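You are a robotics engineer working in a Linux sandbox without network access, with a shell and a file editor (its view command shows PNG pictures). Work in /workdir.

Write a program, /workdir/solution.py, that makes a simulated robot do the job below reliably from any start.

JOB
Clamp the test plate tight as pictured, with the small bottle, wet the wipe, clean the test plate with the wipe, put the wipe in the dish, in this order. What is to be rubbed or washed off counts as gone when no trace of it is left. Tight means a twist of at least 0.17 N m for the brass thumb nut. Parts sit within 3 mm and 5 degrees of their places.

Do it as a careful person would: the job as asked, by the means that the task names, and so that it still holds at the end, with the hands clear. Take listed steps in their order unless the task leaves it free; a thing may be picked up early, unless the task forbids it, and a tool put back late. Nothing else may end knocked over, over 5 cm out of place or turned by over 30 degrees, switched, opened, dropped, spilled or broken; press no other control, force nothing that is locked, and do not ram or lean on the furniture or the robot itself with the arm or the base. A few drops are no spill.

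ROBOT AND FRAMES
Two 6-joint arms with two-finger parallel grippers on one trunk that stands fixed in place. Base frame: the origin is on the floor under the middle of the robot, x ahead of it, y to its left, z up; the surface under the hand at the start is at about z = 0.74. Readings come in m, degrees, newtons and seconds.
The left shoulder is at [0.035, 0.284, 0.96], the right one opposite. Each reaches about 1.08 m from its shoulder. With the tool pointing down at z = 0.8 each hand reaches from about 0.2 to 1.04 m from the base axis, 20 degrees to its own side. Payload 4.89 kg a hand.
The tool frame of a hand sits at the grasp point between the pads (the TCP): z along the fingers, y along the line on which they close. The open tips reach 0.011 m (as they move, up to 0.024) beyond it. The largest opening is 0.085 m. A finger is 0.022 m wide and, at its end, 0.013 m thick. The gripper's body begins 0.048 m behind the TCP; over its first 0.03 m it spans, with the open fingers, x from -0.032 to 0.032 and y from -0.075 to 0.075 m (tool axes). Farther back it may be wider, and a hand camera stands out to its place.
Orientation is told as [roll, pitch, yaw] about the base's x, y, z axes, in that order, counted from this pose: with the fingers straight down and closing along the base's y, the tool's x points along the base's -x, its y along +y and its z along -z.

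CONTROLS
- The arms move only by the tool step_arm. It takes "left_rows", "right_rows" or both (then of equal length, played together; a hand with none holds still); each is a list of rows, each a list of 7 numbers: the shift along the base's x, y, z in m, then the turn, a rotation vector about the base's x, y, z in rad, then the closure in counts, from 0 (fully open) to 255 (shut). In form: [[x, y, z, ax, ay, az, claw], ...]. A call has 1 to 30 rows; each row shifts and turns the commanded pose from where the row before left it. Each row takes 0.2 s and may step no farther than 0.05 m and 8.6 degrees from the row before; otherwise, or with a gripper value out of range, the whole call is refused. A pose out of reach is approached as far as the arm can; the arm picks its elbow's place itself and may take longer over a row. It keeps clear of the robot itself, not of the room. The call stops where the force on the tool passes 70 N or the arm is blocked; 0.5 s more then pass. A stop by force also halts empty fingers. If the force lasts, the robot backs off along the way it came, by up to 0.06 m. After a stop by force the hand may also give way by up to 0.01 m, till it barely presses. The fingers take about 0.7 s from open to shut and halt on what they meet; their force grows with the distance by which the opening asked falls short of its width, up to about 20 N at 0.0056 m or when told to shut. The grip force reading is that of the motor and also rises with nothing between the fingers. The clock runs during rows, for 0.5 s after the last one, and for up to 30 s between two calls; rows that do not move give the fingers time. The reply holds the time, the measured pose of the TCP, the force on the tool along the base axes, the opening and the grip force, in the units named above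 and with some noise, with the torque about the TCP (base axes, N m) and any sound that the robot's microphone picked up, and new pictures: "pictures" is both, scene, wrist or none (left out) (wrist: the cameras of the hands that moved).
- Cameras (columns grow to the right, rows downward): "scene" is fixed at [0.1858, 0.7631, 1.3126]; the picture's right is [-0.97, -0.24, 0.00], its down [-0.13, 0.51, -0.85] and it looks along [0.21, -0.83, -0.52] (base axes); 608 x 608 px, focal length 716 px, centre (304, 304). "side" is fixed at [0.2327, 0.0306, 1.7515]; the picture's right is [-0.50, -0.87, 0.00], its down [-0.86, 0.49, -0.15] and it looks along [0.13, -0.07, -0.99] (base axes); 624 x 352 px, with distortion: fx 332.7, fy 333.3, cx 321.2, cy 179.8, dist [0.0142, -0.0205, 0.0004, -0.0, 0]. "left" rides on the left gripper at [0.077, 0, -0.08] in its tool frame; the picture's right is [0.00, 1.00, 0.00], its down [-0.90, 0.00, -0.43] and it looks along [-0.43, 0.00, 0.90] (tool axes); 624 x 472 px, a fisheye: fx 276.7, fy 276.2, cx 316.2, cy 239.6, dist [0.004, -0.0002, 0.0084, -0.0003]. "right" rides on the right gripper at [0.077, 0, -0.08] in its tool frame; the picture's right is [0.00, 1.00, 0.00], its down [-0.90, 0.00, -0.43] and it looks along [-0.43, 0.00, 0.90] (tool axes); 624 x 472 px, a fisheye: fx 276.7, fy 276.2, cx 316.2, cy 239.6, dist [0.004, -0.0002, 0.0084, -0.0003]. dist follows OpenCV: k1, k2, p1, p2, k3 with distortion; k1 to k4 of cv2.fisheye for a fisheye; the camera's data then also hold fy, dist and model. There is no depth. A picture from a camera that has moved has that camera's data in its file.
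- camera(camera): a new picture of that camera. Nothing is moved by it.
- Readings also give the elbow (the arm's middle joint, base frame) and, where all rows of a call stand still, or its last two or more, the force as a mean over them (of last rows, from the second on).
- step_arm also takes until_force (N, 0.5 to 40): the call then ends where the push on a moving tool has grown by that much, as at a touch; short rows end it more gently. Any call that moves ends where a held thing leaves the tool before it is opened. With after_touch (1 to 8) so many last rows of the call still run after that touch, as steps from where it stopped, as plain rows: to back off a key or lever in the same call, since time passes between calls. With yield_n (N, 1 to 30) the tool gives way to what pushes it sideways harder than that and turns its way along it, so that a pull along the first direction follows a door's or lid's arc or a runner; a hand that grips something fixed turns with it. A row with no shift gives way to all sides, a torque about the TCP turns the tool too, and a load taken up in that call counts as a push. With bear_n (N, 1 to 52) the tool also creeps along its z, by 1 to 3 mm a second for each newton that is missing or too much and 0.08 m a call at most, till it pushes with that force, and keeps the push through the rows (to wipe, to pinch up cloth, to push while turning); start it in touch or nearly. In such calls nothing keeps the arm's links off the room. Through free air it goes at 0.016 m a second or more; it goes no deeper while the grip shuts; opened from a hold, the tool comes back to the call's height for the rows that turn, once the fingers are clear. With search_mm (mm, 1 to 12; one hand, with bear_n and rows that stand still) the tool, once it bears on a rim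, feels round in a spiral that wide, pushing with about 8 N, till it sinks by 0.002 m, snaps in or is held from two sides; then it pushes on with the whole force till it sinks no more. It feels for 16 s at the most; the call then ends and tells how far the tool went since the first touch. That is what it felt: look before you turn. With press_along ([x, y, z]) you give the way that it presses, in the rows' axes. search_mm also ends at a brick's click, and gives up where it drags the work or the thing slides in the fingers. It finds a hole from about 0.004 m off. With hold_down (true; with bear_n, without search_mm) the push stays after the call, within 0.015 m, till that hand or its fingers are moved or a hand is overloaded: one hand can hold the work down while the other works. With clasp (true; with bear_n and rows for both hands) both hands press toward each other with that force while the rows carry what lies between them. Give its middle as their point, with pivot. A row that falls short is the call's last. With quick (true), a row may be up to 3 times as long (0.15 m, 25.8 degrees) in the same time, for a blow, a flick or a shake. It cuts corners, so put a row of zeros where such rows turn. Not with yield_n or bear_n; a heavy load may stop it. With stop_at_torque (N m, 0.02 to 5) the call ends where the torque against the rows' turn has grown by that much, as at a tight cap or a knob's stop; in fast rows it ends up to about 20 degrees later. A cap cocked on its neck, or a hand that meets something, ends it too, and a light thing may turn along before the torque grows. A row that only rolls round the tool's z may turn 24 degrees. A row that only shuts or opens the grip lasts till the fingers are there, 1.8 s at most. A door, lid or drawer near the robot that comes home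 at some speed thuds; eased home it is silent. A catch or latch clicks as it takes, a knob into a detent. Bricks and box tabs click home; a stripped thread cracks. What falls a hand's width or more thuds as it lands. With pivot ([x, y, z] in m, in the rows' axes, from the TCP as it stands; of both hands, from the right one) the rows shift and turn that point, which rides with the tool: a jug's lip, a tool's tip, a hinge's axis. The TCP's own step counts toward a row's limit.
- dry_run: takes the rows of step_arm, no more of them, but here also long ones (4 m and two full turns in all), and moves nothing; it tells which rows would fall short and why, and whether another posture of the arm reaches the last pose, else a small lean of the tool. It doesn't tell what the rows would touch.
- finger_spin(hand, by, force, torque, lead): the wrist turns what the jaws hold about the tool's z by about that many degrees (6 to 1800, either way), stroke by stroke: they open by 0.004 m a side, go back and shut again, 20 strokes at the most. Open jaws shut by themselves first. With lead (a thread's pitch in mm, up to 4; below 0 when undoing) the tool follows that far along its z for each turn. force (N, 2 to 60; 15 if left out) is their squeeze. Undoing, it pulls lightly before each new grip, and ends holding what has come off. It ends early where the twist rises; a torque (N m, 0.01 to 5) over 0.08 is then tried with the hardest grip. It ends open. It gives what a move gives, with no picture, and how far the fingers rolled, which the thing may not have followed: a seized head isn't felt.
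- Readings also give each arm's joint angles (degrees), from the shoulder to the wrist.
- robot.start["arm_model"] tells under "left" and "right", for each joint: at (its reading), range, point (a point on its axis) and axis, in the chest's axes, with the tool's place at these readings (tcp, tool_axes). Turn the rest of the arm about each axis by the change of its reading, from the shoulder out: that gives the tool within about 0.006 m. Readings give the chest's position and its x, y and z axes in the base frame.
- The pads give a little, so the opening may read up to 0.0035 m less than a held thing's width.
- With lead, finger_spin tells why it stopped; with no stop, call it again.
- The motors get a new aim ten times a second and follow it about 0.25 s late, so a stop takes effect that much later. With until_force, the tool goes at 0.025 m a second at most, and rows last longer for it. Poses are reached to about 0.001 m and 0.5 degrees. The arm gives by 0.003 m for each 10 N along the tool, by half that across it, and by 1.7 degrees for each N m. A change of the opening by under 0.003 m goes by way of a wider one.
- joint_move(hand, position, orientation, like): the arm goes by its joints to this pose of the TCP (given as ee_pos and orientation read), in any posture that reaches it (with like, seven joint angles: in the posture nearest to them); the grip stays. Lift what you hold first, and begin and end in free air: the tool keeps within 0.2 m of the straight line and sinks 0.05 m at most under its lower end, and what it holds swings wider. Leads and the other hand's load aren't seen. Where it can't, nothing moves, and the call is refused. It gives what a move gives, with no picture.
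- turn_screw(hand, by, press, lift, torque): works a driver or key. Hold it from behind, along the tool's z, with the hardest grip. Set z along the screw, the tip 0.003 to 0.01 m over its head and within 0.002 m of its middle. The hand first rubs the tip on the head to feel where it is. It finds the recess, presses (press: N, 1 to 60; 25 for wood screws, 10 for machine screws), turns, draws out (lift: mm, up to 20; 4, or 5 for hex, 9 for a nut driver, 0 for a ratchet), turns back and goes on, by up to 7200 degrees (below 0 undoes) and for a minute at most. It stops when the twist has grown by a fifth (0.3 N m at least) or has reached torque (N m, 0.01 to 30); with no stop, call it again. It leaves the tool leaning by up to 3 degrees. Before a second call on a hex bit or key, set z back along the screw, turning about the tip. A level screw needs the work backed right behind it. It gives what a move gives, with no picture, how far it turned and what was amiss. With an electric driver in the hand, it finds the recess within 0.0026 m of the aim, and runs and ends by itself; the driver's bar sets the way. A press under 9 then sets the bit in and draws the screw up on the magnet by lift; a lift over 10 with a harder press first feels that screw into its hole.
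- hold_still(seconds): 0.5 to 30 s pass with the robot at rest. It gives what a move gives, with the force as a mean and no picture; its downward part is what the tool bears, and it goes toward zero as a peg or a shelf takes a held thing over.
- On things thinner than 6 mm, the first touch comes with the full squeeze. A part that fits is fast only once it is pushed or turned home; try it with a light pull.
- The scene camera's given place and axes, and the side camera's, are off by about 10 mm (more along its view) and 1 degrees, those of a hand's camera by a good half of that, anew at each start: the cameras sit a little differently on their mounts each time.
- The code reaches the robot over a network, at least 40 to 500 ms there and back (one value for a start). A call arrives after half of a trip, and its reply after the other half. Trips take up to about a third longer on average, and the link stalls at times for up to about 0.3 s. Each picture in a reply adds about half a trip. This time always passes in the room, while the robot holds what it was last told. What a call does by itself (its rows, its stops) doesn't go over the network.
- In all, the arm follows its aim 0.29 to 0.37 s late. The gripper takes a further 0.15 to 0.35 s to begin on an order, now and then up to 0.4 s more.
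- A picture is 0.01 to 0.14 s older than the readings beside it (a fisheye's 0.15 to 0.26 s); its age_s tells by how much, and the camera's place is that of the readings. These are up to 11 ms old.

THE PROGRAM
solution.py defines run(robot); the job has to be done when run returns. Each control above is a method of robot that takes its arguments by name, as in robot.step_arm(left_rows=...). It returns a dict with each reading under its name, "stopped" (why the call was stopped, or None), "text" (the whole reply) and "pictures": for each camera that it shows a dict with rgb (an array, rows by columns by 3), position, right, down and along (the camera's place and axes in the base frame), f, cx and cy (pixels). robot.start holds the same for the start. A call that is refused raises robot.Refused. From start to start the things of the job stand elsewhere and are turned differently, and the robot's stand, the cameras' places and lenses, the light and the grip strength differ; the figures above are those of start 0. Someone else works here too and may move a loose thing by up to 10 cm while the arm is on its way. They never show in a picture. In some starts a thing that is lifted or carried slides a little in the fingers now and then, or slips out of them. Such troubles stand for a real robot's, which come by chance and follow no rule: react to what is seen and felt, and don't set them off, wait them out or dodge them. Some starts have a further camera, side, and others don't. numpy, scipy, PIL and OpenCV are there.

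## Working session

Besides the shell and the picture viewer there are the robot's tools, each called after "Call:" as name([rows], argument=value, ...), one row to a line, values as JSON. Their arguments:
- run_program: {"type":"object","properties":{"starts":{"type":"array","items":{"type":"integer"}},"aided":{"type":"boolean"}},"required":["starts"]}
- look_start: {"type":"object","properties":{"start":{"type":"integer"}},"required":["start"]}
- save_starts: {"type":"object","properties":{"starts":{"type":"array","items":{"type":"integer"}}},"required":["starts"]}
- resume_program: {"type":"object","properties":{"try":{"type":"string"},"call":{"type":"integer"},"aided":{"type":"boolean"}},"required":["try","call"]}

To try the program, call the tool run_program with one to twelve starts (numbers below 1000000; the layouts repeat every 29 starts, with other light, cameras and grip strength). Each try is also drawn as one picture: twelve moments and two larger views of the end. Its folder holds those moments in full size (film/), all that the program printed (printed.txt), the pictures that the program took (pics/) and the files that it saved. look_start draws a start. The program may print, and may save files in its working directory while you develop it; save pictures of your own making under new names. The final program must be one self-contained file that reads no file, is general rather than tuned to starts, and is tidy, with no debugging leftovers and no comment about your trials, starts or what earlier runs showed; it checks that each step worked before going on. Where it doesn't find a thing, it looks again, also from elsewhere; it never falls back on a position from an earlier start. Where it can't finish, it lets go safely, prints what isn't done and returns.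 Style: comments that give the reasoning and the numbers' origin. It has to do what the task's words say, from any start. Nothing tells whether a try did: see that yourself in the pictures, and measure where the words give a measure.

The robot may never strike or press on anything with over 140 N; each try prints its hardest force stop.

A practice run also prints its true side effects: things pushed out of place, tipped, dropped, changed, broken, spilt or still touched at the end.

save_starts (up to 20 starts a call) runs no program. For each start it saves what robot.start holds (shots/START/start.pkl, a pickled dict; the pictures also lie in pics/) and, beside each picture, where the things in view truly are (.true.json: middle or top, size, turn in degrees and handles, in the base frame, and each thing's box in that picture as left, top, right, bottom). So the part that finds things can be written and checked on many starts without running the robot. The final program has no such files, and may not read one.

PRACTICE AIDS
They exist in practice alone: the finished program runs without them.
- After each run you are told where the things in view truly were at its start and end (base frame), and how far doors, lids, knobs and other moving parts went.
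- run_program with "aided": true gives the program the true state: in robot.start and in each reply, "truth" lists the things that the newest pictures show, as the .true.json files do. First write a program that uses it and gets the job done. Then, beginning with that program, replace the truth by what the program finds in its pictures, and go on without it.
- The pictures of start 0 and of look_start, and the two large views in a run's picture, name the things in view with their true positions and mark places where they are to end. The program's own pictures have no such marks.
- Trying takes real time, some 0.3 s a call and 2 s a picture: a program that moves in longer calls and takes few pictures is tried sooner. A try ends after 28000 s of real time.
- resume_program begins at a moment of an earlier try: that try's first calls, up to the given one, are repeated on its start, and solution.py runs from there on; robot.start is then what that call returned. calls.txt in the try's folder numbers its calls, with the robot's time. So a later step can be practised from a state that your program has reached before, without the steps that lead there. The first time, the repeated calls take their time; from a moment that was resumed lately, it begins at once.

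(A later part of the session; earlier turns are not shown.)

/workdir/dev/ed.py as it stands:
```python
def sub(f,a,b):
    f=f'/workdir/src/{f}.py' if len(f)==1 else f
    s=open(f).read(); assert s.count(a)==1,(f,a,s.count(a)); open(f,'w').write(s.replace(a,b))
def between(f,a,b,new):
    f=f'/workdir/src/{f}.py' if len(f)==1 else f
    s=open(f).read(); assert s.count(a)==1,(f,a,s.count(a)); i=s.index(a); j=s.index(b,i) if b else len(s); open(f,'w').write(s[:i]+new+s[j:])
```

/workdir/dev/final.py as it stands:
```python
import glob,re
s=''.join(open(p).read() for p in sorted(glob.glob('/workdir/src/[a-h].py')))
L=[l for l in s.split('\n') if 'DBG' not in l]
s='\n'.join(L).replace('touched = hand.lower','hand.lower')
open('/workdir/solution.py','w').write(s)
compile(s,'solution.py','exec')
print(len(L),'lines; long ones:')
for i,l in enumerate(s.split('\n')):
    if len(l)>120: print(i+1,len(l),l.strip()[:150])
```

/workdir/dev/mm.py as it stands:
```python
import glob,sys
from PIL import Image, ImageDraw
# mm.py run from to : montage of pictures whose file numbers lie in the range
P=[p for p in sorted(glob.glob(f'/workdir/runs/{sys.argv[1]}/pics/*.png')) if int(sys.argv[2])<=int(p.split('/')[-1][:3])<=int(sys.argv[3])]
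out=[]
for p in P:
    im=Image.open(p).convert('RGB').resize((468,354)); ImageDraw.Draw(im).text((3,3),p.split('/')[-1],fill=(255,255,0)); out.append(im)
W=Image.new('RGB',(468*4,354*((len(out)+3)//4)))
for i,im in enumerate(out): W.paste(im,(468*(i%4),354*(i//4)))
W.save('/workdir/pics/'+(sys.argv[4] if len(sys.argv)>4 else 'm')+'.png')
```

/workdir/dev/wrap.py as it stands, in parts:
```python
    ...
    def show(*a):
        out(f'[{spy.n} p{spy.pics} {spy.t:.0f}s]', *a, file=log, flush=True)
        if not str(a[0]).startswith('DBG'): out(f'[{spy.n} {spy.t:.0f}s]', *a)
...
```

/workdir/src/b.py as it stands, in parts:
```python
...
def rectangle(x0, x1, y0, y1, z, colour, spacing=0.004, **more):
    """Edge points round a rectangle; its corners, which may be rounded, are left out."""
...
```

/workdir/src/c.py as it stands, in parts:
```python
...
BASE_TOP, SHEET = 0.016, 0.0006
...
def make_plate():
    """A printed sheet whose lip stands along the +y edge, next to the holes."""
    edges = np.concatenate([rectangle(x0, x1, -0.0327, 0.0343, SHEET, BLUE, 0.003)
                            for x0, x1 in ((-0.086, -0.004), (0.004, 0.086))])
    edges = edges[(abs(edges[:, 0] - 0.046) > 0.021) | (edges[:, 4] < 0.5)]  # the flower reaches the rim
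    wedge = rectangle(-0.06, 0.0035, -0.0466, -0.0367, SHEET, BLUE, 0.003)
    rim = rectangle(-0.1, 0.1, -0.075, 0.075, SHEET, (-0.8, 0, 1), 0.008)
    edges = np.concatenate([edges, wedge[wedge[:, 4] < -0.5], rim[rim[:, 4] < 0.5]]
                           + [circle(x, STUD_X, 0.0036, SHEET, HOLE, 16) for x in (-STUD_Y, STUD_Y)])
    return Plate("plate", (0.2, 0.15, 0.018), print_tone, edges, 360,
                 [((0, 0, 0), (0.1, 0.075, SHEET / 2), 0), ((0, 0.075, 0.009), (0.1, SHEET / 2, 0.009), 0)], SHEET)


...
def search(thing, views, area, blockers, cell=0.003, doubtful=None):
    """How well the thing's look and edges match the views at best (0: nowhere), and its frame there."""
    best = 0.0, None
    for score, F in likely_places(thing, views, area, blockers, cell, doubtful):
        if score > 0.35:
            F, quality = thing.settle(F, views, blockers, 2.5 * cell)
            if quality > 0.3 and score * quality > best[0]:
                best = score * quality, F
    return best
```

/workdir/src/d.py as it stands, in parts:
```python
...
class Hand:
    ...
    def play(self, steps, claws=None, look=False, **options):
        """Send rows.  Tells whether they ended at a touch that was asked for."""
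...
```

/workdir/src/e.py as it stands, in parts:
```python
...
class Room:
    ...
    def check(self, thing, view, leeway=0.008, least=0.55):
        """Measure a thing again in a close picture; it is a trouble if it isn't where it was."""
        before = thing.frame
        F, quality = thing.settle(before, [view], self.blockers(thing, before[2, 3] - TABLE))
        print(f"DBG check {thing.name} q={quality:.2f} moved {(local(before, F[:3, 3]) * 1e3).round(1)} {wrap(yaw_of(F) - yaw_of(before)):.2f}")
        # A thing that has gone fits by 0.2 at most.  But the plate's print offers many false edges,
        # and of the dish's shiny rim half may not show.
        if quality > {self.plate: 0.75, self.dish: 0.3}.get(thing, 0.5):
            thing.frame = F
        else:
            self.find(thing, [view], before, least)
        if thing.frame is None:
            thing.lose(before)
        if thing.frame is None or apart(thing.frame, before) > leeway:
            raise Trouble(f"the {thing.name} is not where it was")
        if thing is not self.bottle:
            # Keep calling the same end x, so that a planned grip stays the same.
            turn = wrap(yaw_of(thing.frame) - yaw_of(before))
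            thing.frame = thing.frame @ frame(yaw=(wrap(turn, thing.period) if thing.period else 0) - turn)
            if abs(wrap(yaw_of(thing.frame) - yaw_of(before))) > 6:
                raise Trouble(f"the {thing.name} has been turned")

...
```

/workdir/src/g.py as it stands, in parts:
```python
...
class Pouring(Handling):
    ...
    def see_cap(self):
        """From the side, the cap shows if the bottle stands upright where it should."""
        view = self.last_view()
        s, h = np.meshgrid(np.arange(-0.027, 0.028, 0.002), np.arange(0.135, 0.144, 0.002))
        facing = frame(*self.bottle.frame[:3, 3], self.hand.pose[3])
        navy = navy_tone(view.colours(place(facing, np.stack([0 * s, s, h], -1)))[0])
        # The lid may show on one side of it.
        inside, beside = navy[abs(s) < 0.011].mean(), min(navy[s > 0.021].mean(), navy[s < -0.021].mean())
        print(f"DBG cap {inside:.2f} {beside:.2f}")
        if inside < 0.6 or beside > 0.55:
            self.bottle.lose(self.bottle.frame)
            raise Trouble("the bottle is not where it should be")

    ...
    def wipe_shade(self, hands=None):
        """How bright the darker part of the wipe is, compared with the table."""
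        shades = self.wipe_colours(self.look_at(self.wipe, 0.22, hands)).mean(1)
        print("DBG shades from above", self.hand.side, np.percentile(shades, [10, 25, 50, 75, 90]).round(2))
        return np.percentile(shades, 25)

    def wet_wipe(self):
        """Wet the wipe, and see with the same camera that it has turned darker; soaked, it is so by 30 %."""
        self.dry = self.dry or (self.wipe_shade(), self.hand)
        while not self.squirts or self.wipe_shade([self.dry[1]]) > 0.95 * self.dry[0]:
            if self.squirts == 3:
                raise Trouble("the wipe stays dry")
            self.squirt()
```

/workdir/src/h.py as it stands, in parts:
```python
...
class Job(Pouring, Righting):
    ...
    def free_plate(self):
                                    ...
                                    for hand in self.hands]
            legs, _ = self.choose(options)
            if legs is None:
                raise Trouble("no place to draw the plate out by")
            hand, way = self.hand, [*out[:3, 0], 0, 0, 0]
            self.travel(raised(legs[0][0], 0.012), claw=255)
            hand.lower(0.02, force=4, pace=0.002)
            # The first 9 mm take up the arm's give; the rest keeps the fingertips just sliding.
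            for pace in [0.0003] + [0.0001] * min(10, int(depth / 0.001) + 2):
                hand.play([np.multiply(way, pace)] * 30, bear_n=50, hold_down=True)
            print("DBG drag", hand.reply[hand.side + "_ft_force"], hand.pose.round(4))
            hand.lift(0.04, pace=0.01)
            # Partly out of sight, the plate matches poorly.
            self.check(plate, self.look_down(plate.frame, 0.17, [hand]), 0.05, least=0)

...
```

View /workdir/pics/e066.png

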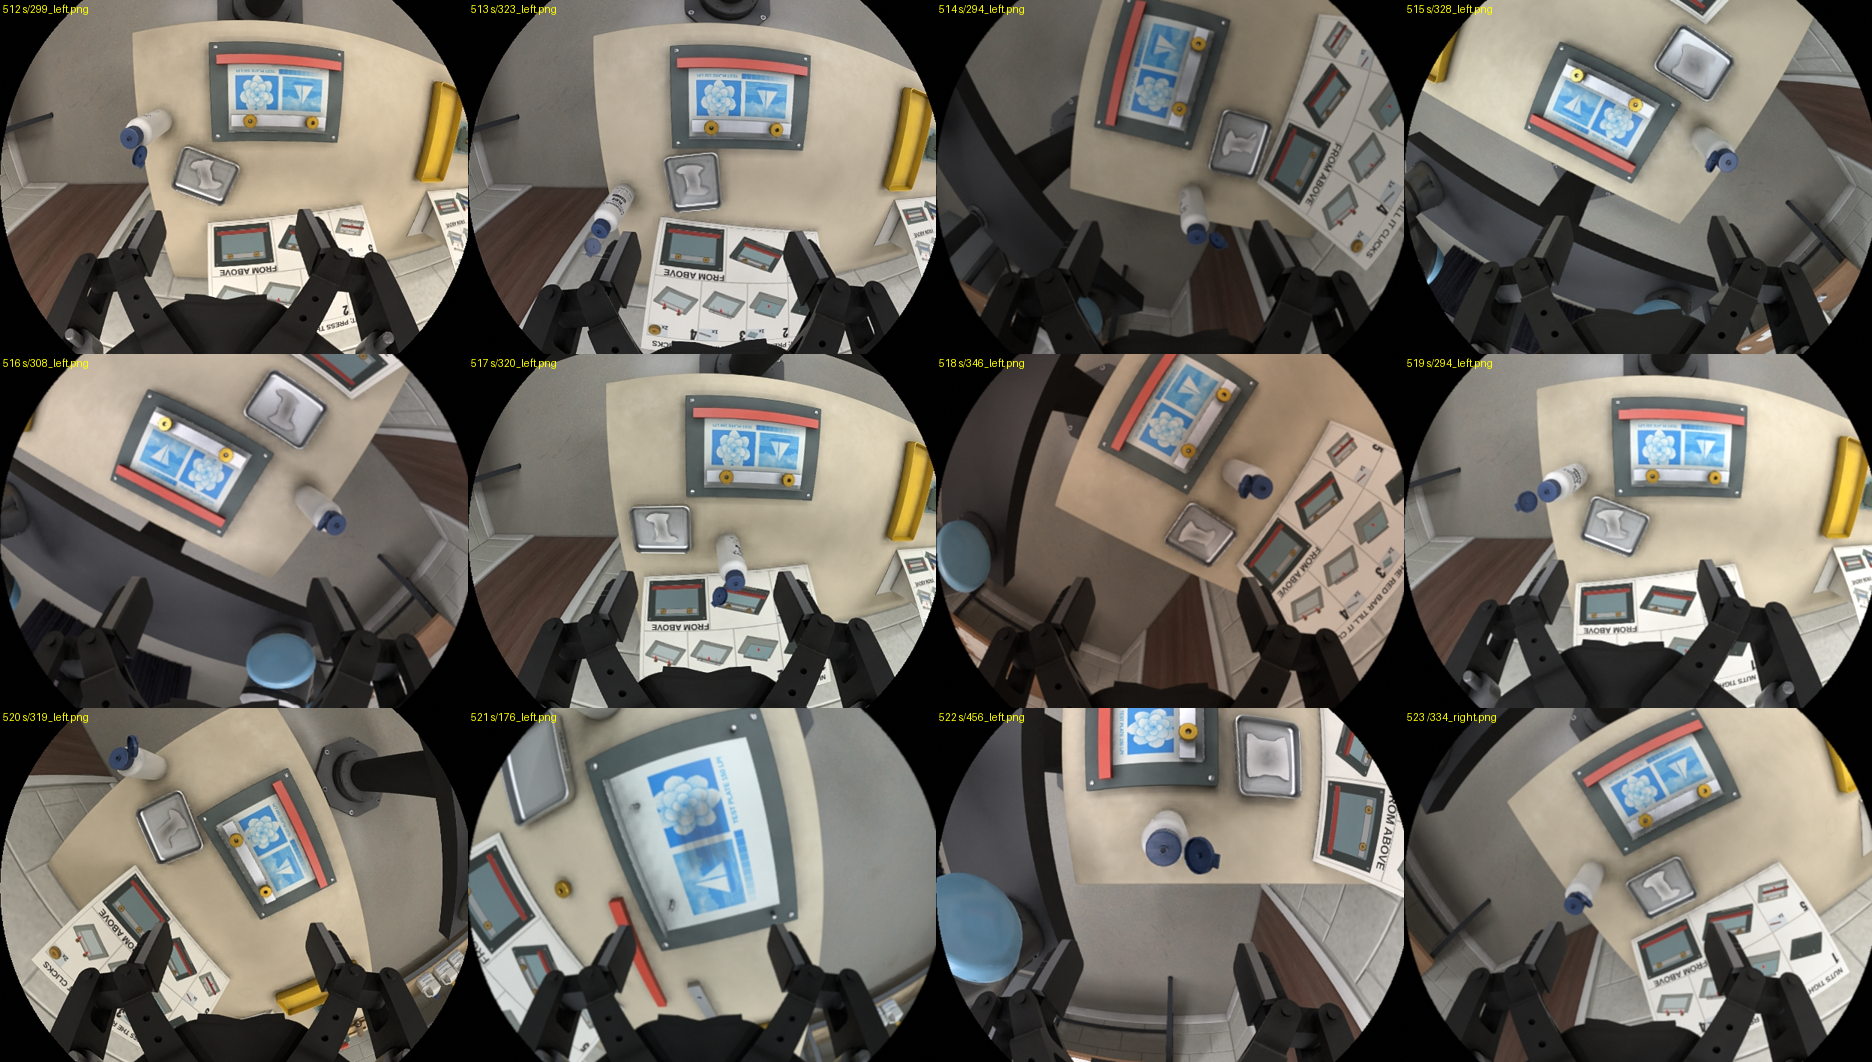

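View /workdir/pics/c066.png

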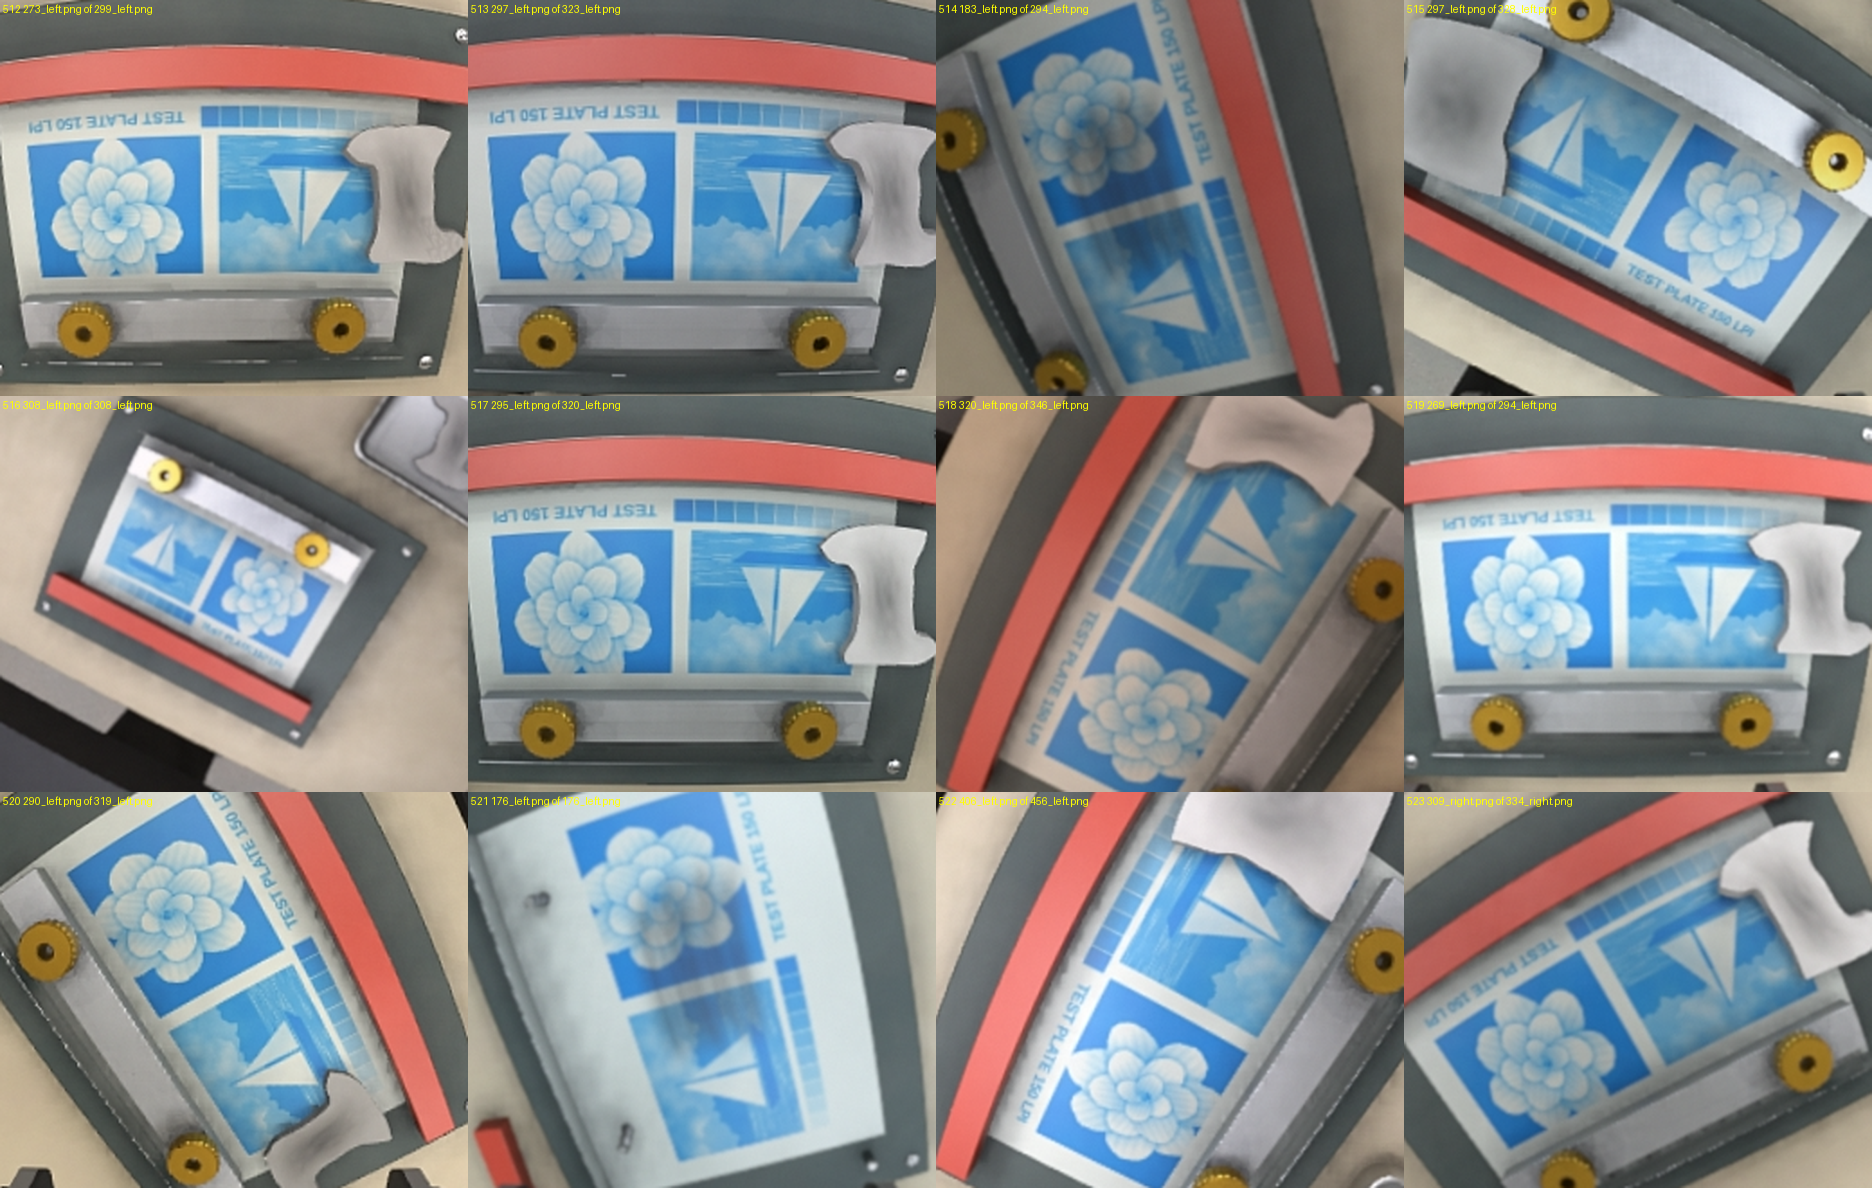

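```bash
cd /workdir && ls runs/066_start514/pics/*.png | tail -12 && python3 - <<'E'
import sys; sys.path.insert(0,'dev')
from ed import *
sub('c','''    rim = rectangle(-0.1, 0.1, -0.075, 0.075, SHEET, (-0.8, 0, 1), 0.008)
''','''    # The base is bluish too, so at the rim brightness counts a little as well.
    rim = rectangle(-0.1, 0.1, -0.075, 0.075, SHEET, (-0.8, 0, 1), 0.008)
''')
sub('c','''            if quality > 0.3 and score * quality > best[0]:''','''            # Where a part of the thing may be out of sight, fewer of its edges are asked for.
            if quality > (0.2 if doubtful else 0.3) and score * quality > best[0]:''')
sub('g','''        self.dry = self.dry or (self.wipe_shade(), self.hand)
''','''        # Glare or a shadow makes the dry wipe read too low; seen well, it reads 1.27 to 1.45.
        self.dry = self.dry or (max(self.wipe_shade(), 1.27), self.hand)
''')
sub('g','np.arange(0.135, 0.144, 0.002)','np.arange(0.139, 0.148, 0.002)')
sub('g','if inside < 0.6 or beside > 0.55:','if inside < 0.5 or beside > 0.55:')
sub('e','''        # and of the dish's shiny rim half may not show.
        if quality > {self.plate: 0.75, self.dish: 0.3}.get(thing, 0.5):''','''        # and of the dish's shiny rim half may not show.  Blur or glare can hide some edges in every
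        # picture, so less is asked after repeated troubles.
        if quality > {self.plate: 0.75, self.dish: 0.3}.get(thing, 0.5) * (1 - 0.2 * self.whim):''')
sub('h','''            for pace in [0.0003] + [0.0001] * min(10, int(depth / 0.001) + 2):
                hand.play([np.multiply(way, pace)] * 30, bear_n=50, hold_down=True)
''','''            with contextlib.suppress(Trouble):  # after a stop, the picture tells how far the plate has come
                for pace in [0.0003] + [0.0001] * min(10, int(depth / 0.001) + 2):
                    hand.play([np.multiply(way, pace)] * 30, bear_n=50, hold_down=True)
''')
E
cat dev/r5.py | head -50; cat dev/r7.py; cat dev/r10.py
```

```text
runs/066_start514/pics/222_left.png
runs/066_start514/pics/223_left.png
runs/066_start514/pics/245_left.png
runs/066_start514/pics/255_left.png
runs/066_start514/pics/257_left.png
runs/066_start514/pics/267_left.png
runs/066_start514/pics/269_left.png
runs/066_start514/pics/271_left.png
runs/066_start514/pics/272_left.png
runs/066_start514/pics/285_left.png
runs/066_start514/pics/293_left.png
runs/066_start514/pics/294_left.png
exec(open('/workdir/dev/rp.py').read())
import collections,multiprocessing as mp
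cv2.setNumThreads(1)
print=lambda *a,**k: None if str(a[0]).startswith('DBG') else __builtins__.print(*a,**k)
class H: pass
rng=np.random.default_rng(0)
PERT={'as is':(0,1,(1,1,1),0),'blur':(1.0,1,(1,1,1),0),'cool+blur+bright':(0.9,205,(1,1.014,.995),0),'bright':(0,228,None,0),'warm bright':(0.5,215,(1.19,1.02,.8),0),'dark noisy':(0.5,110,None,3.5)}
def perturb(raw,table,name):
    blur,level,cast,noise=PERT[name]; a=raw.astype(np.float32); g=np.ones(3,np.float32)
    if level!=1:
        want=level*(np.array(cast) if cast else table/table.mean()); g=(want/table).astype(np.float32)
    if blur: a=cv2.GaussianBlur(a,(0,0),blur)
    a=a*g
    if noise: a=a+rng.normal(0,noise,a.shape).astype(np.float32)
    return a.clip(0,255).round(),np.minimum(table*g,255).astype(np.float32)
def dehue(v):
    blue=v.rgb[...,2:]; v.rgb-=ramp(blue,245,254)*np.maximum(v.rgb-blue*v.table_colour/v.table_colour[2]*(0.84,0.88,1),0)
def records(d):
    """single-view checks of a logged run: (role, thing name, fit record, raw picture)"""
    P=pics(d); log=open(d+'/dbg.txt').read(); fits=pickle.load(open(d+'/fits.pkl','rb')); out=[]; last=''
    for l in log.split('\n'):
        m=re.search(r'DBG (thread|press|plan|hold)',l)
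        if m: last=m.group(1)
        m=re.search(r'\[(\d+) p(\d+) \d+s\] DBG (check|hold|nut) ?(.*?) q=(\S+)',l)
        if m and float(m.group(5))>(.3 if m.group(4)=='dish' else .5):
            by={'check':('<genexpr>',),'hold':('measure_hold',),'nut':('see_nut',)}[m.group(3)]
            c=[f for f in fits if f['call']==int(m.group(1)) and f['by'] in by and abs(f['out'][1]-float(m.group(5)))<.006]
            name=m.group(4) or 'nut'
            if c: out.append((m.group(3)+('+' if m.group(3)=='check' and last in('thread','press') and name in('plate','silver bar','red bar') else ''),name,c[0],P[int(m.group(2))-1]))
            elif name=='bottle':
                c=[f for f in fits if f['call']==int(m.group(1)) and f['by'] in by and f['reach']==.007]
                if c: out.append(('check',name,c[0],P[int(m.group(2))-1]))
    return out
import re
def viewof(f,p,pert):
    v=View.__new__(View); vars(v).update(f['view']); v.hand=H(); v.hand.mount,v.hand.bias=f['mount'],f['bias']
    v.rgb,v.table_colour=perturb(np.array(Image.open(p).convert('RGB')),v.table_colour,pert); dehue(v); return v
r=make_room(); T={t.name:t for t in r.things}
def one(d):
    res=[]
    for role,name,f,p in records(d):
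        if len(sys.argv)>1 and name not in sys.argv[1:]: continue
        t=T[name]
        if name in('nut','red bar','silver bar') and (f['edges'].shape!=t.edges.shape or not np.allclose(f['edges'],t.edges,equal_nan=True)): continue
        for pert in PERT:
            v=viewof(f,p,pert)
            F,q=t.settle(f['F'],[v],f['blockers']) if role.startswith('check') else fit(t.edges,f['F'],[v],f['spread'],f['reach'],f['blockers'])
            res.append((role+' '+name,pert,q,apart(F,f['out'][0])*1e3,p))
    return res
if __name__=='__main__':
import sys; A=sys.argv[1:]; sys.argv=sys.argv[:1]
exec(open('/workdir/dev/r5.py').read().split("def records")[0])
def pview(r,p,pert):
    """view with the perturbation, balanced as the program does"""
    v=getview(r,p); hand=v.hand; raw=picture(p); raw['rgb'],_=perturb(raw['rgb'],v.table_colour,pert)
    w=View(raw,hand.p[pert],v.hand_frame,0.085); w.balance(r.base.frame); w.name=v.name; return w
def twins(r):
    for h in r.hands:
        h.p={}
        for k in PERT: g=FH(h.side); g.mount,g.bias=h.mount,h.bias; h.p[k]=g
def one(d):
    r,P,n=load_run(d); twins(r); out=[d[-3:]]; ref=None
    for pert in ('as is','cool+blur+bright','bright','warm bright','dark noisy'):
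        V=[pview(r,p,pert) for p in P[:n]]
        for t in r.things: t.frame=None
        M=[]
        real=globals()['search']
        def spy(*a,**k):
            o=real(*a,**k); M.append(o[0]); return o
        globals()['search']=spy; ms=[]
        for t in r.things: M.clear(); r.find(t,V); ms.append(max(M))
        globals()['search']=real
        Fs=[t.frame for t in r.things]; ref=ref or Fs
        def off(F,i):
            if F is None: return 999
            return min(apart(F,G)*1e3+(abs(wrap(yaw_of(F)-yaw_of(G),r.things[i].period))>4 if r.things[i].period else 0)*100 for G in ([ref[i]] if i<6 else ref[6:]) if G is not None)
        out.append(f'{pert[:9]:9s} '+' '.join('%.2f%s'%(m,'' if off(F,i)<3 else '(!%d)'%off(F,i)) for i,(m,F) in enumerate(zip(ms,Fs))))
    __builtins__.print('\n   '.join(out),flush=True)
if __name__=='__main__':
    with mp.Pool(2) as pool: pool.map(one,[d for d in sorted(glob.glob('/workdir/runs/06[56]_*')) if int(d[-3:])%2==1 or d[-3:] in('504','510','522')],1)
exec(open('/workdir/dev/r7.py').read().split("def one")[0])
PS=('as is','cool+blur+bright','bright','warm bright','dark noisy')
for d in [d for d in sorted(glob.glob('/workdir/runs/06[56]_*')) if d[-3:]!='521' and (not A or d[-3:] in A)]:
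    r,P,n=load_run(d); twins(r); V=[getview(r,p) for p in P[:n]]
    for t in (r.bottle,r.dish,r.wipe): r.find(t,V)
    for pert in PS:
        for p in P[2:n:3]: pview(r,p,pert)
    prev=True; out=d[-3:]
    for i,p in enumerate(P):
        if i<n: continue
        j=json.load(open(p[:-4]+'.json')); G=np.eye(4); G[:3,:3]=np.array([j['right'],j['down'],j['along']]).T; G[:3,3]=j['position']; Hf=G@inv(NOM)
        level=abs(Hf[2,2]-SIDE_GRIP[2,2])>.02
        if not level:
            res=[]
            for k in PS:
                pview(r,P[i-1],k); v=pview(r,p,k); r.hand=h=v.hand; h.frame=Hf; h.pose=pose_of(Hf)
                if prev:
                    B=Hf@inv(frame(z=.08))@inv(SIDE_GRIP); s,hh=np.meshgrid(np.arange(-0.027,0.028,0.002),np.arange(0.135,0.144,0.002))
                    navy=navy_tone(v.colours(place(frame(*B[:3,3],h.pose[3]),np.stack([0*s,s,hh],-1)))[0])
                    res.append('%.2f/%.2f'%(navy[abs(s)<0.011].mean(),min(navy[s>0.021].mean(),navy[s<-0.021].mean())))
                else:
                    h.load=r.bottle; h.hold=inv(SIDE_GRIP); v.opening=.049; c=r.wipe_colours(v); h.load=None
                    res.append('%.2f(%.2f)'%(np.mean(grey_tone(c)>.3),np.percentile(grey_tone(c),15))+('t%d'%v.table_colour.mean() if k=='as is' else ''))
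            out+=('\n  cap ' if prev else ' | cover ')+' '.join(res)
        prev=level
    __builtins__.print(out,flush=True)
```

```bash
cd /workdir && grep -n "stopped" runs/065_start510/calls.txt | head; sed -n 1,60p runs/065_start510/calls.txt | cut -c1-220; cat runs/065_start510/printed.txt
```

```text
1 2.5 s step_arm
2 5.3 s step_arm
3 10.5 s step_arm
4 10.7 s dry_run
5 12.4 s step_arm
6 12.7 s dry_run
7 14.5 s step_arm
8 14.8 s dry_run
9 17.9 s step_arm
10 18.4 s dry_run
11 21.6 s step_arm
12 21.9 s dry_run
13 25.2 s step_arm
14 27.3 s dry_run
15 29.5 s step_arm
16 29.9 s dry_run
17 34.7 s step_arm
18 35.1 s dry_run
19 38.1 s step_arm
20 43.3 s step_arm
21 43.4 s dry_run
22 46.4 s step_arm
23 46.7 s dry_run
24 48.5 s step_arm
25 48.8 s dry_run
26 52.0 s step_arm
27 52.2 s dry_run
28 55.4 s step_arm
29 55.6 s dry_run
30 59.0 s step_arm
31 59.9 s dry_run
32 62.1 s step_arm
33 62.4 s dry_run
34 67.2 s step_arm
35 67.7 s dry_run
36 71.9 s step_arm
37 102.0 s dry_run
38 106.9 s step_arm
39 109.0 s step_arm
40 115.8 s step_arm
41 122.5 s step_arm
42 129.3 s step_arm
43 136.0 s step_arm
44 142.8 s step_arm
45 149.5 s step_arm
46 156.3 s step_arm
47 159.5 s step_arm
48 161.1 s step_arm
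49 163.8 s dry_run
50 165.2 s step_arm
51 167.4 s step_arm
52 174.1 s step_arm
53 180.9 s step_arm
54 187.6 s step_arm
55 194.4 s step_arm
56 201.1 s step_arm
57 207.8 s step_arm
58 214.6 s step_arm
59 221.3 s step_arm
60 228.1 s step_arm
Trouble: stopped in row 14 (left hand): the force on the tool passed its limit at 70 N (the readings are from after the stop); the commanded pose is now the measured one
Trouble: the plate is not where it was
Trouble: stopped in row 20 (right hand): the held thing left the tool; the commanded pose is now the measured one
Done.
```

```bash
cd /workdir && python3 dev/final.py && python3 -m pyflakes solution.py; grep -c DBG solution.py; md5sum solution.py; head -12 dev/rp.py; python3 dev/mm.py runs/066_start514 255 272; sed -i 's/np.arange(0.135,0.144,0.002)/np.arange(0.139,0.148,0.002)/' dev/r10.py
```

```text
2167 lines; long ones:
0
0fcb9a87555824b308a16685a65aeabe  solution.py
import sys,glob,json,pickle,os
from PIL import Image
exec(''.join(open(f'/workdir/src/{f}.py').read() for f in 'abcdefgh'))
def picture(p):
    j=json.load(open(p[:-4]+'.json')); j['rgb']=np.array(Image.open(p).convert('RGB')); return j
s_,c_=0.4329,0.9014
NOM=np.eye(4); NOM[:3,:3]=np.array([(0,1,0),(c_,0,s_),(s_,0,-c_)]).T; NOM[:3,3]=(-0.077,0,0.08)
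class FH:
    def __init__(s,side): s.side=side; s.sign=1 if side=='left' else -1; s.mount,s.bias,s.tint,s.brightness,s.base,s.load=np.eye(4),np.zeros(2),None,None,None,None
def make_room():
    r=Job.__new__(Job); r.hands=[FH('right'),FH('left')]; r.hand=r.hands[0]
    r.base,r.plate,r.nuts=make_base(),make_plate(),[make_nut(),make_nut()]
python3.13: No module named pyflakes
Traceback (most recent call last):
AttributeError: '_idat' object has no attribute 'fileno'

During handling of the above exception, another exception occurred:

Traceback (most recent call last):
  File "/workdir/dev/mm.py", line 10, in <module>
    W.save('/workdir/pics/'+(sys.argv[4] if len(sys.argv)>4 else 'm')+'.png')
    ~~~~~~^^^^^^^^^^^^^^^^^^^^^^^^^^^^^^^^^^^^^^^^^^^^^^^^^^^^^^^^^^^^^^^^^^^
ValueError: cannot write empty image
```

View /workdir/runs/066_start514/pics/269_left.png

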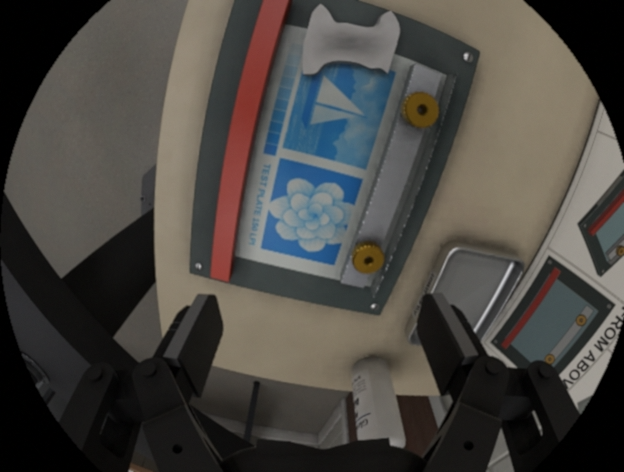

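```bash
cd /workdir && nproc && (timeout 500 python3 dev/r10.py > /tmp/r10.txt 2>&1 &) ; timeout 540 python3 dev/r7.py > /tmp/r7.txt 2>&1; cat /tmp/r10.txt; cat /tmp/r7.txt
```

```text
2
500
  cap 1.00/0.00 1.00/0.00 0.98/0.00 0.98/0.00 0.89/0.00
  cap 0.92/0.00 0.93/0.00 0.83/0.00 0.65/0.00 0.74/0.00 | cover 1.00(1.00)t207 1.00(1.00) 1.00(1.00) 1.00(1.00) 0.99(0.54)
501
  cap 1.00/0.00 1.00/0.00 1.00/0.00 1.00/0.00 0.96/0.00 | cover 1.00(1.00)t177 1.00(1.00) 1.00(1.00) 1.00(1.00) 1.00(0.67)
502
  cap 1.00/0.00 1.00/0.00 1.00/0.00 1.00/0.00 0.97/0.00 | cover 1.00(0.79)t200 1.00(1.00) 1.00(1.00) 1.00(1.00) 0.97(0.46)
  cap 1.00/0.00 1.00/0.00 1.00/0.00 1.00/0.00 0.97/0.00 | cover 1.00(0.96)t204 1.00(1.00) 1.00(1.00) 1.00(1.00) 1.00(0.56)
503
  cap 1.00/0.00 1.00/0.00 1.00/0.00 1.00/0.00 0.99/0.00 | cover 1.00(1.00)t174 1.00(1.00) 1.00(1.00) 1.00(1.00) 1.00(1.00)
504
  cap 0.99/0.00 0.99/0.00 0.98/0.00 0.98/0.00 0.95/0.00 | cover 1.00(1.00)t178 1.00(1.00) 1.00(1.00) 1.00(1.00) 1.00(1.00)
  cap 1.00/0.00 1.00/0.00 0.98/0.00 0.99/0.00 0.90/0.00
  cap 1.00/0.00 1.00/0.00 0.96/0.00 0.97/0.00 0.88/0.00
505
  cap 1.00/0.00 1.00/0.00 1.00/0.00 0.99/0.00 0.92/0.00
  cap 1.00/0.00 1.00/0.00 1.00/0.00 1.00/0.00 0.98/0.00 | cover 1.00(1.00)t140 1.00(1.00) 1.00(1.00) 1.00(1.00) 1.00(0.88)
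506
  cap 1.00/0.00 1.00/0.00 1.00/0.00 1.00/0.00 0.96/0.00 | cover 1.00(1.00)t176 1.00(1.00) 1.00(1.00) 1.00(1.00) 1.00(0.71)
507
  cap 1.00/0.00 1.00/0.00 1.00/0.00 1.00/0.00 1.00/0.00 | cover 1.00(1.00)t156 1.00(1.00) 1.00(1.00) 1.00(1.00) 1.00(1.00)
508
  cap 1.00/0.00 1.00/0.00 1.00/0.00 0.99/0.00 0.93/0.00 | cover 1.00(1.00)t207 1.00(1.00) 1.00(1.00) 1.00(1.00) 1.00(1.00)
509
  cap 1.00/0.00 1.00/0.00 1.00/0.00 1.00/0.00 0.94/0.00
  cap 1.00/0.00 1.00/0.00 1.00/0.00 1.00/0.00 1.00/0.00 | cover 1.00(1.00)t175 1.00(1.00) 1.00(1.00) 1.00(1.00) 1.00(0.88)
510
  cap 0.99/0.00 0.99/0.00 0.96/0.00 0.96/0.00 0.86/0.00 | cover 1.00(1.00)t192 1.00(1.00) 1.00(1.00) 1.00(1.00) 1.00(0.96)
511
  cap 1.00/0.00 1.00/0.00 0.99/0.00 0.99/0.00 0.97/0.00 | cover 1.00(1.00)t198 1.00(1.00) 1.00(1.00) 1.00(1.00) 1.00(1.00)
512
  cap 1.00/0.00 1.00/0.00 1.00/0.00 1.00/0.00 0.97/0.00 | cover 1.00(1.00)t151 1.00(1.00) 1.00(1.00) 1.00(1.00) 1.00(0.83)
513
  cap 1.00/0.00 1.00/0.00 1.00/0.00 1.00/0.00 0.97/0.00 | cover 1.00(1.00)t222 1.00(1.00) 1.00(1.00) 1.00(1.00) 1.00(0.81)
514
  cap 1.00/0.00 1.00/0.00 1.00/0.00 1.00/0.00 1.00/0.00 | cover 1.00(1.00)t124 1.00(1.00) 1.00(1.00) 1.00(1.00) 1.00(1.00)
515
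  cap 1.00/0.00 1.00/0.00 1.00/0.00 0.99/0.00 0.89/0.00 | cover 1.00(1.00)t161 1.00(1.00) 1.00(1.00) 0.94(1.00) 0.95(0.74)
516
  cap 1.00/0.00 1.00/0.00 0.99/0.00 0.98/0.00 0.84/0.00 | cover 1.00(1.00)t154 1.00(1.00) 1.00(1.00) 1.00(1.00) 1.00(0.80)
517
  cap 1.00/0.00 1.00/0.00 1.00/0.00 0.98/0.00 0.93/0.00
  cap 1.00/0.00 1.00/0.00 1.00/0.00 1.00/0.00 1.00/0.00 | cover 1.00(1.00)t188 1.00(1.00) 1.00(1.00) 1.00(1.00) 1.00(1.00)
518
  cap 1.00/0.00 1.00/0.00 0.92/0.00 0.98/0.00 0.95/0.00
  cap 1.00/0.00 1.00/0.00 1.00/0.00 1.00/0.00 1.00/0.00 | cover 1.00(1.00)t115 1.00(1.00) 1.00(1.00) 1.00(1.00) 1.00(0.94)
519
  cap 0.92/0.00 0.91/0.00 0.91/0.00 0.83/0.00 0.74/0.00 | cover 1.00(1.00)t209 1.00(1.00) 1.00(1.00) 1.00(1.00) 0.99(0.64)
520
  cap 1.00/0.00 1.00/0.00 0.94/0.00 0.92/0.00 0.93/0.00 | cover 1.00(1.00)t197 1.00(1.00) 1.00(1.00) 1.00(1.00) 1.00(1.00)
522
  cap 0.98/0.00 0.98/0.00 0.98/0.00 0.97/0.00 0.91/0.00 | cover 1.00(1.00)t209 1.00(1.00) 1.00(1.00) 1.00(1.00) 1.00(1.00)
  cap 1.00/0.00 1.00/0.00 1.00/0.00 1.00/0.00 0.99/0.00
  cap 1.00/0.00 1.00/0.00 1.00/0.00 1.00/0.00 0.99/0.00
523
  cap 1.00/0.00 1.00/0.00 1.00/0.00 1.00/0.00 0.97/0.00
  cap 1.00/0.00 1.00/0.00 1.00/0.00 1.00/0.00 0.99/0.00 | cover 1.00(1.00)t203 1.00(1.00) 1.00(1.00) 1.00(1.00) 1.00(1.00)
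503
   as is     0.64 0.78 0.82 0.80 0.87 0.84 0.90 0.87
   cool+blur 0.65 0.80 0.76 0.68 0.75 0.81 0.91 0.84
   bright    0.58 0.78 0.79 0.73 0.77 0.80 0.89 0.83
   warm brig 0.60 0.78 0.81 0.75 0.74 0.80 0.89 0.84
   dark nois 0.53 0.75 0.79 0.74 0.87 0.83 0.87 0.84
501
   as is     0.41 0.79 0.81 0.83 0.90 0.86 0.89 0.85
   cool+blur 0.43 0.75 0.66 0.77 0.73 0.82 0.89 0.83
   bright    0.40 0.79 0.63 0.81 0.76 0.86 0.89 0.85
   warm brig 0.36 0.76 0.78 0.78 0.82 0.81 0.87 0.83
   dark nois 0.38 0.80 0.78 0.77 0.78 0.86 0.86 0.82
505
   as is     0.49 0.82 0.82 0.86 0.89 0.69 0.94 0.89
   cool+blur 0.49 0.74 0.62 0.77 0.95 0.59 0.93 0.87
   bright    0.46 0.80 0.62 0.84 0.94 0.68 0.94 0.88
   warm brig 0.40 0.76 0.77 0.73 0.86 0.57 0.93 0.87
   dark nois 0.45 0.79 0.80 0.76 0.91 0.73 0.92 0.87
504
   as is     0.47 0.69 0.16 0.80 0.85 0.78 0.91 0.89
   cool+blur 0.46 0.67 0.12 0.69 0.90 0.74 0.90 0.89
   bright    0.40 0.69 0.15 0.67 0.87 0.76 0.89 0.87
   warm brig 0.39 0.69 0.16 0.67 0.83 0.75 0.89 0.87
   dark nois 0.40 0.68 0.21 0.73 0.86 0.80 0.89 0.88
507
   as is     0.57 0.81 0.82 0.87 0.87 0.85 0.94 0.83
   cool+blur 0.61 0.79 0.63 0.82 0.93 0.79 0.93 0.82
   bright    0.47 0.80 0.69 0.81 0.91 0.86 0.93 0.83
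   warm brig 0.42 0.79 0.76 0.67 0.86 0.84 0.92 0.82
   dark nois 0.52 0.82 0.78 0.79 0.88 0.85 0.91 0.82
```

```bash
cd /workdir && cp solution.py sol_067.py && cp -r src src_067
```

```text
(no output)
```

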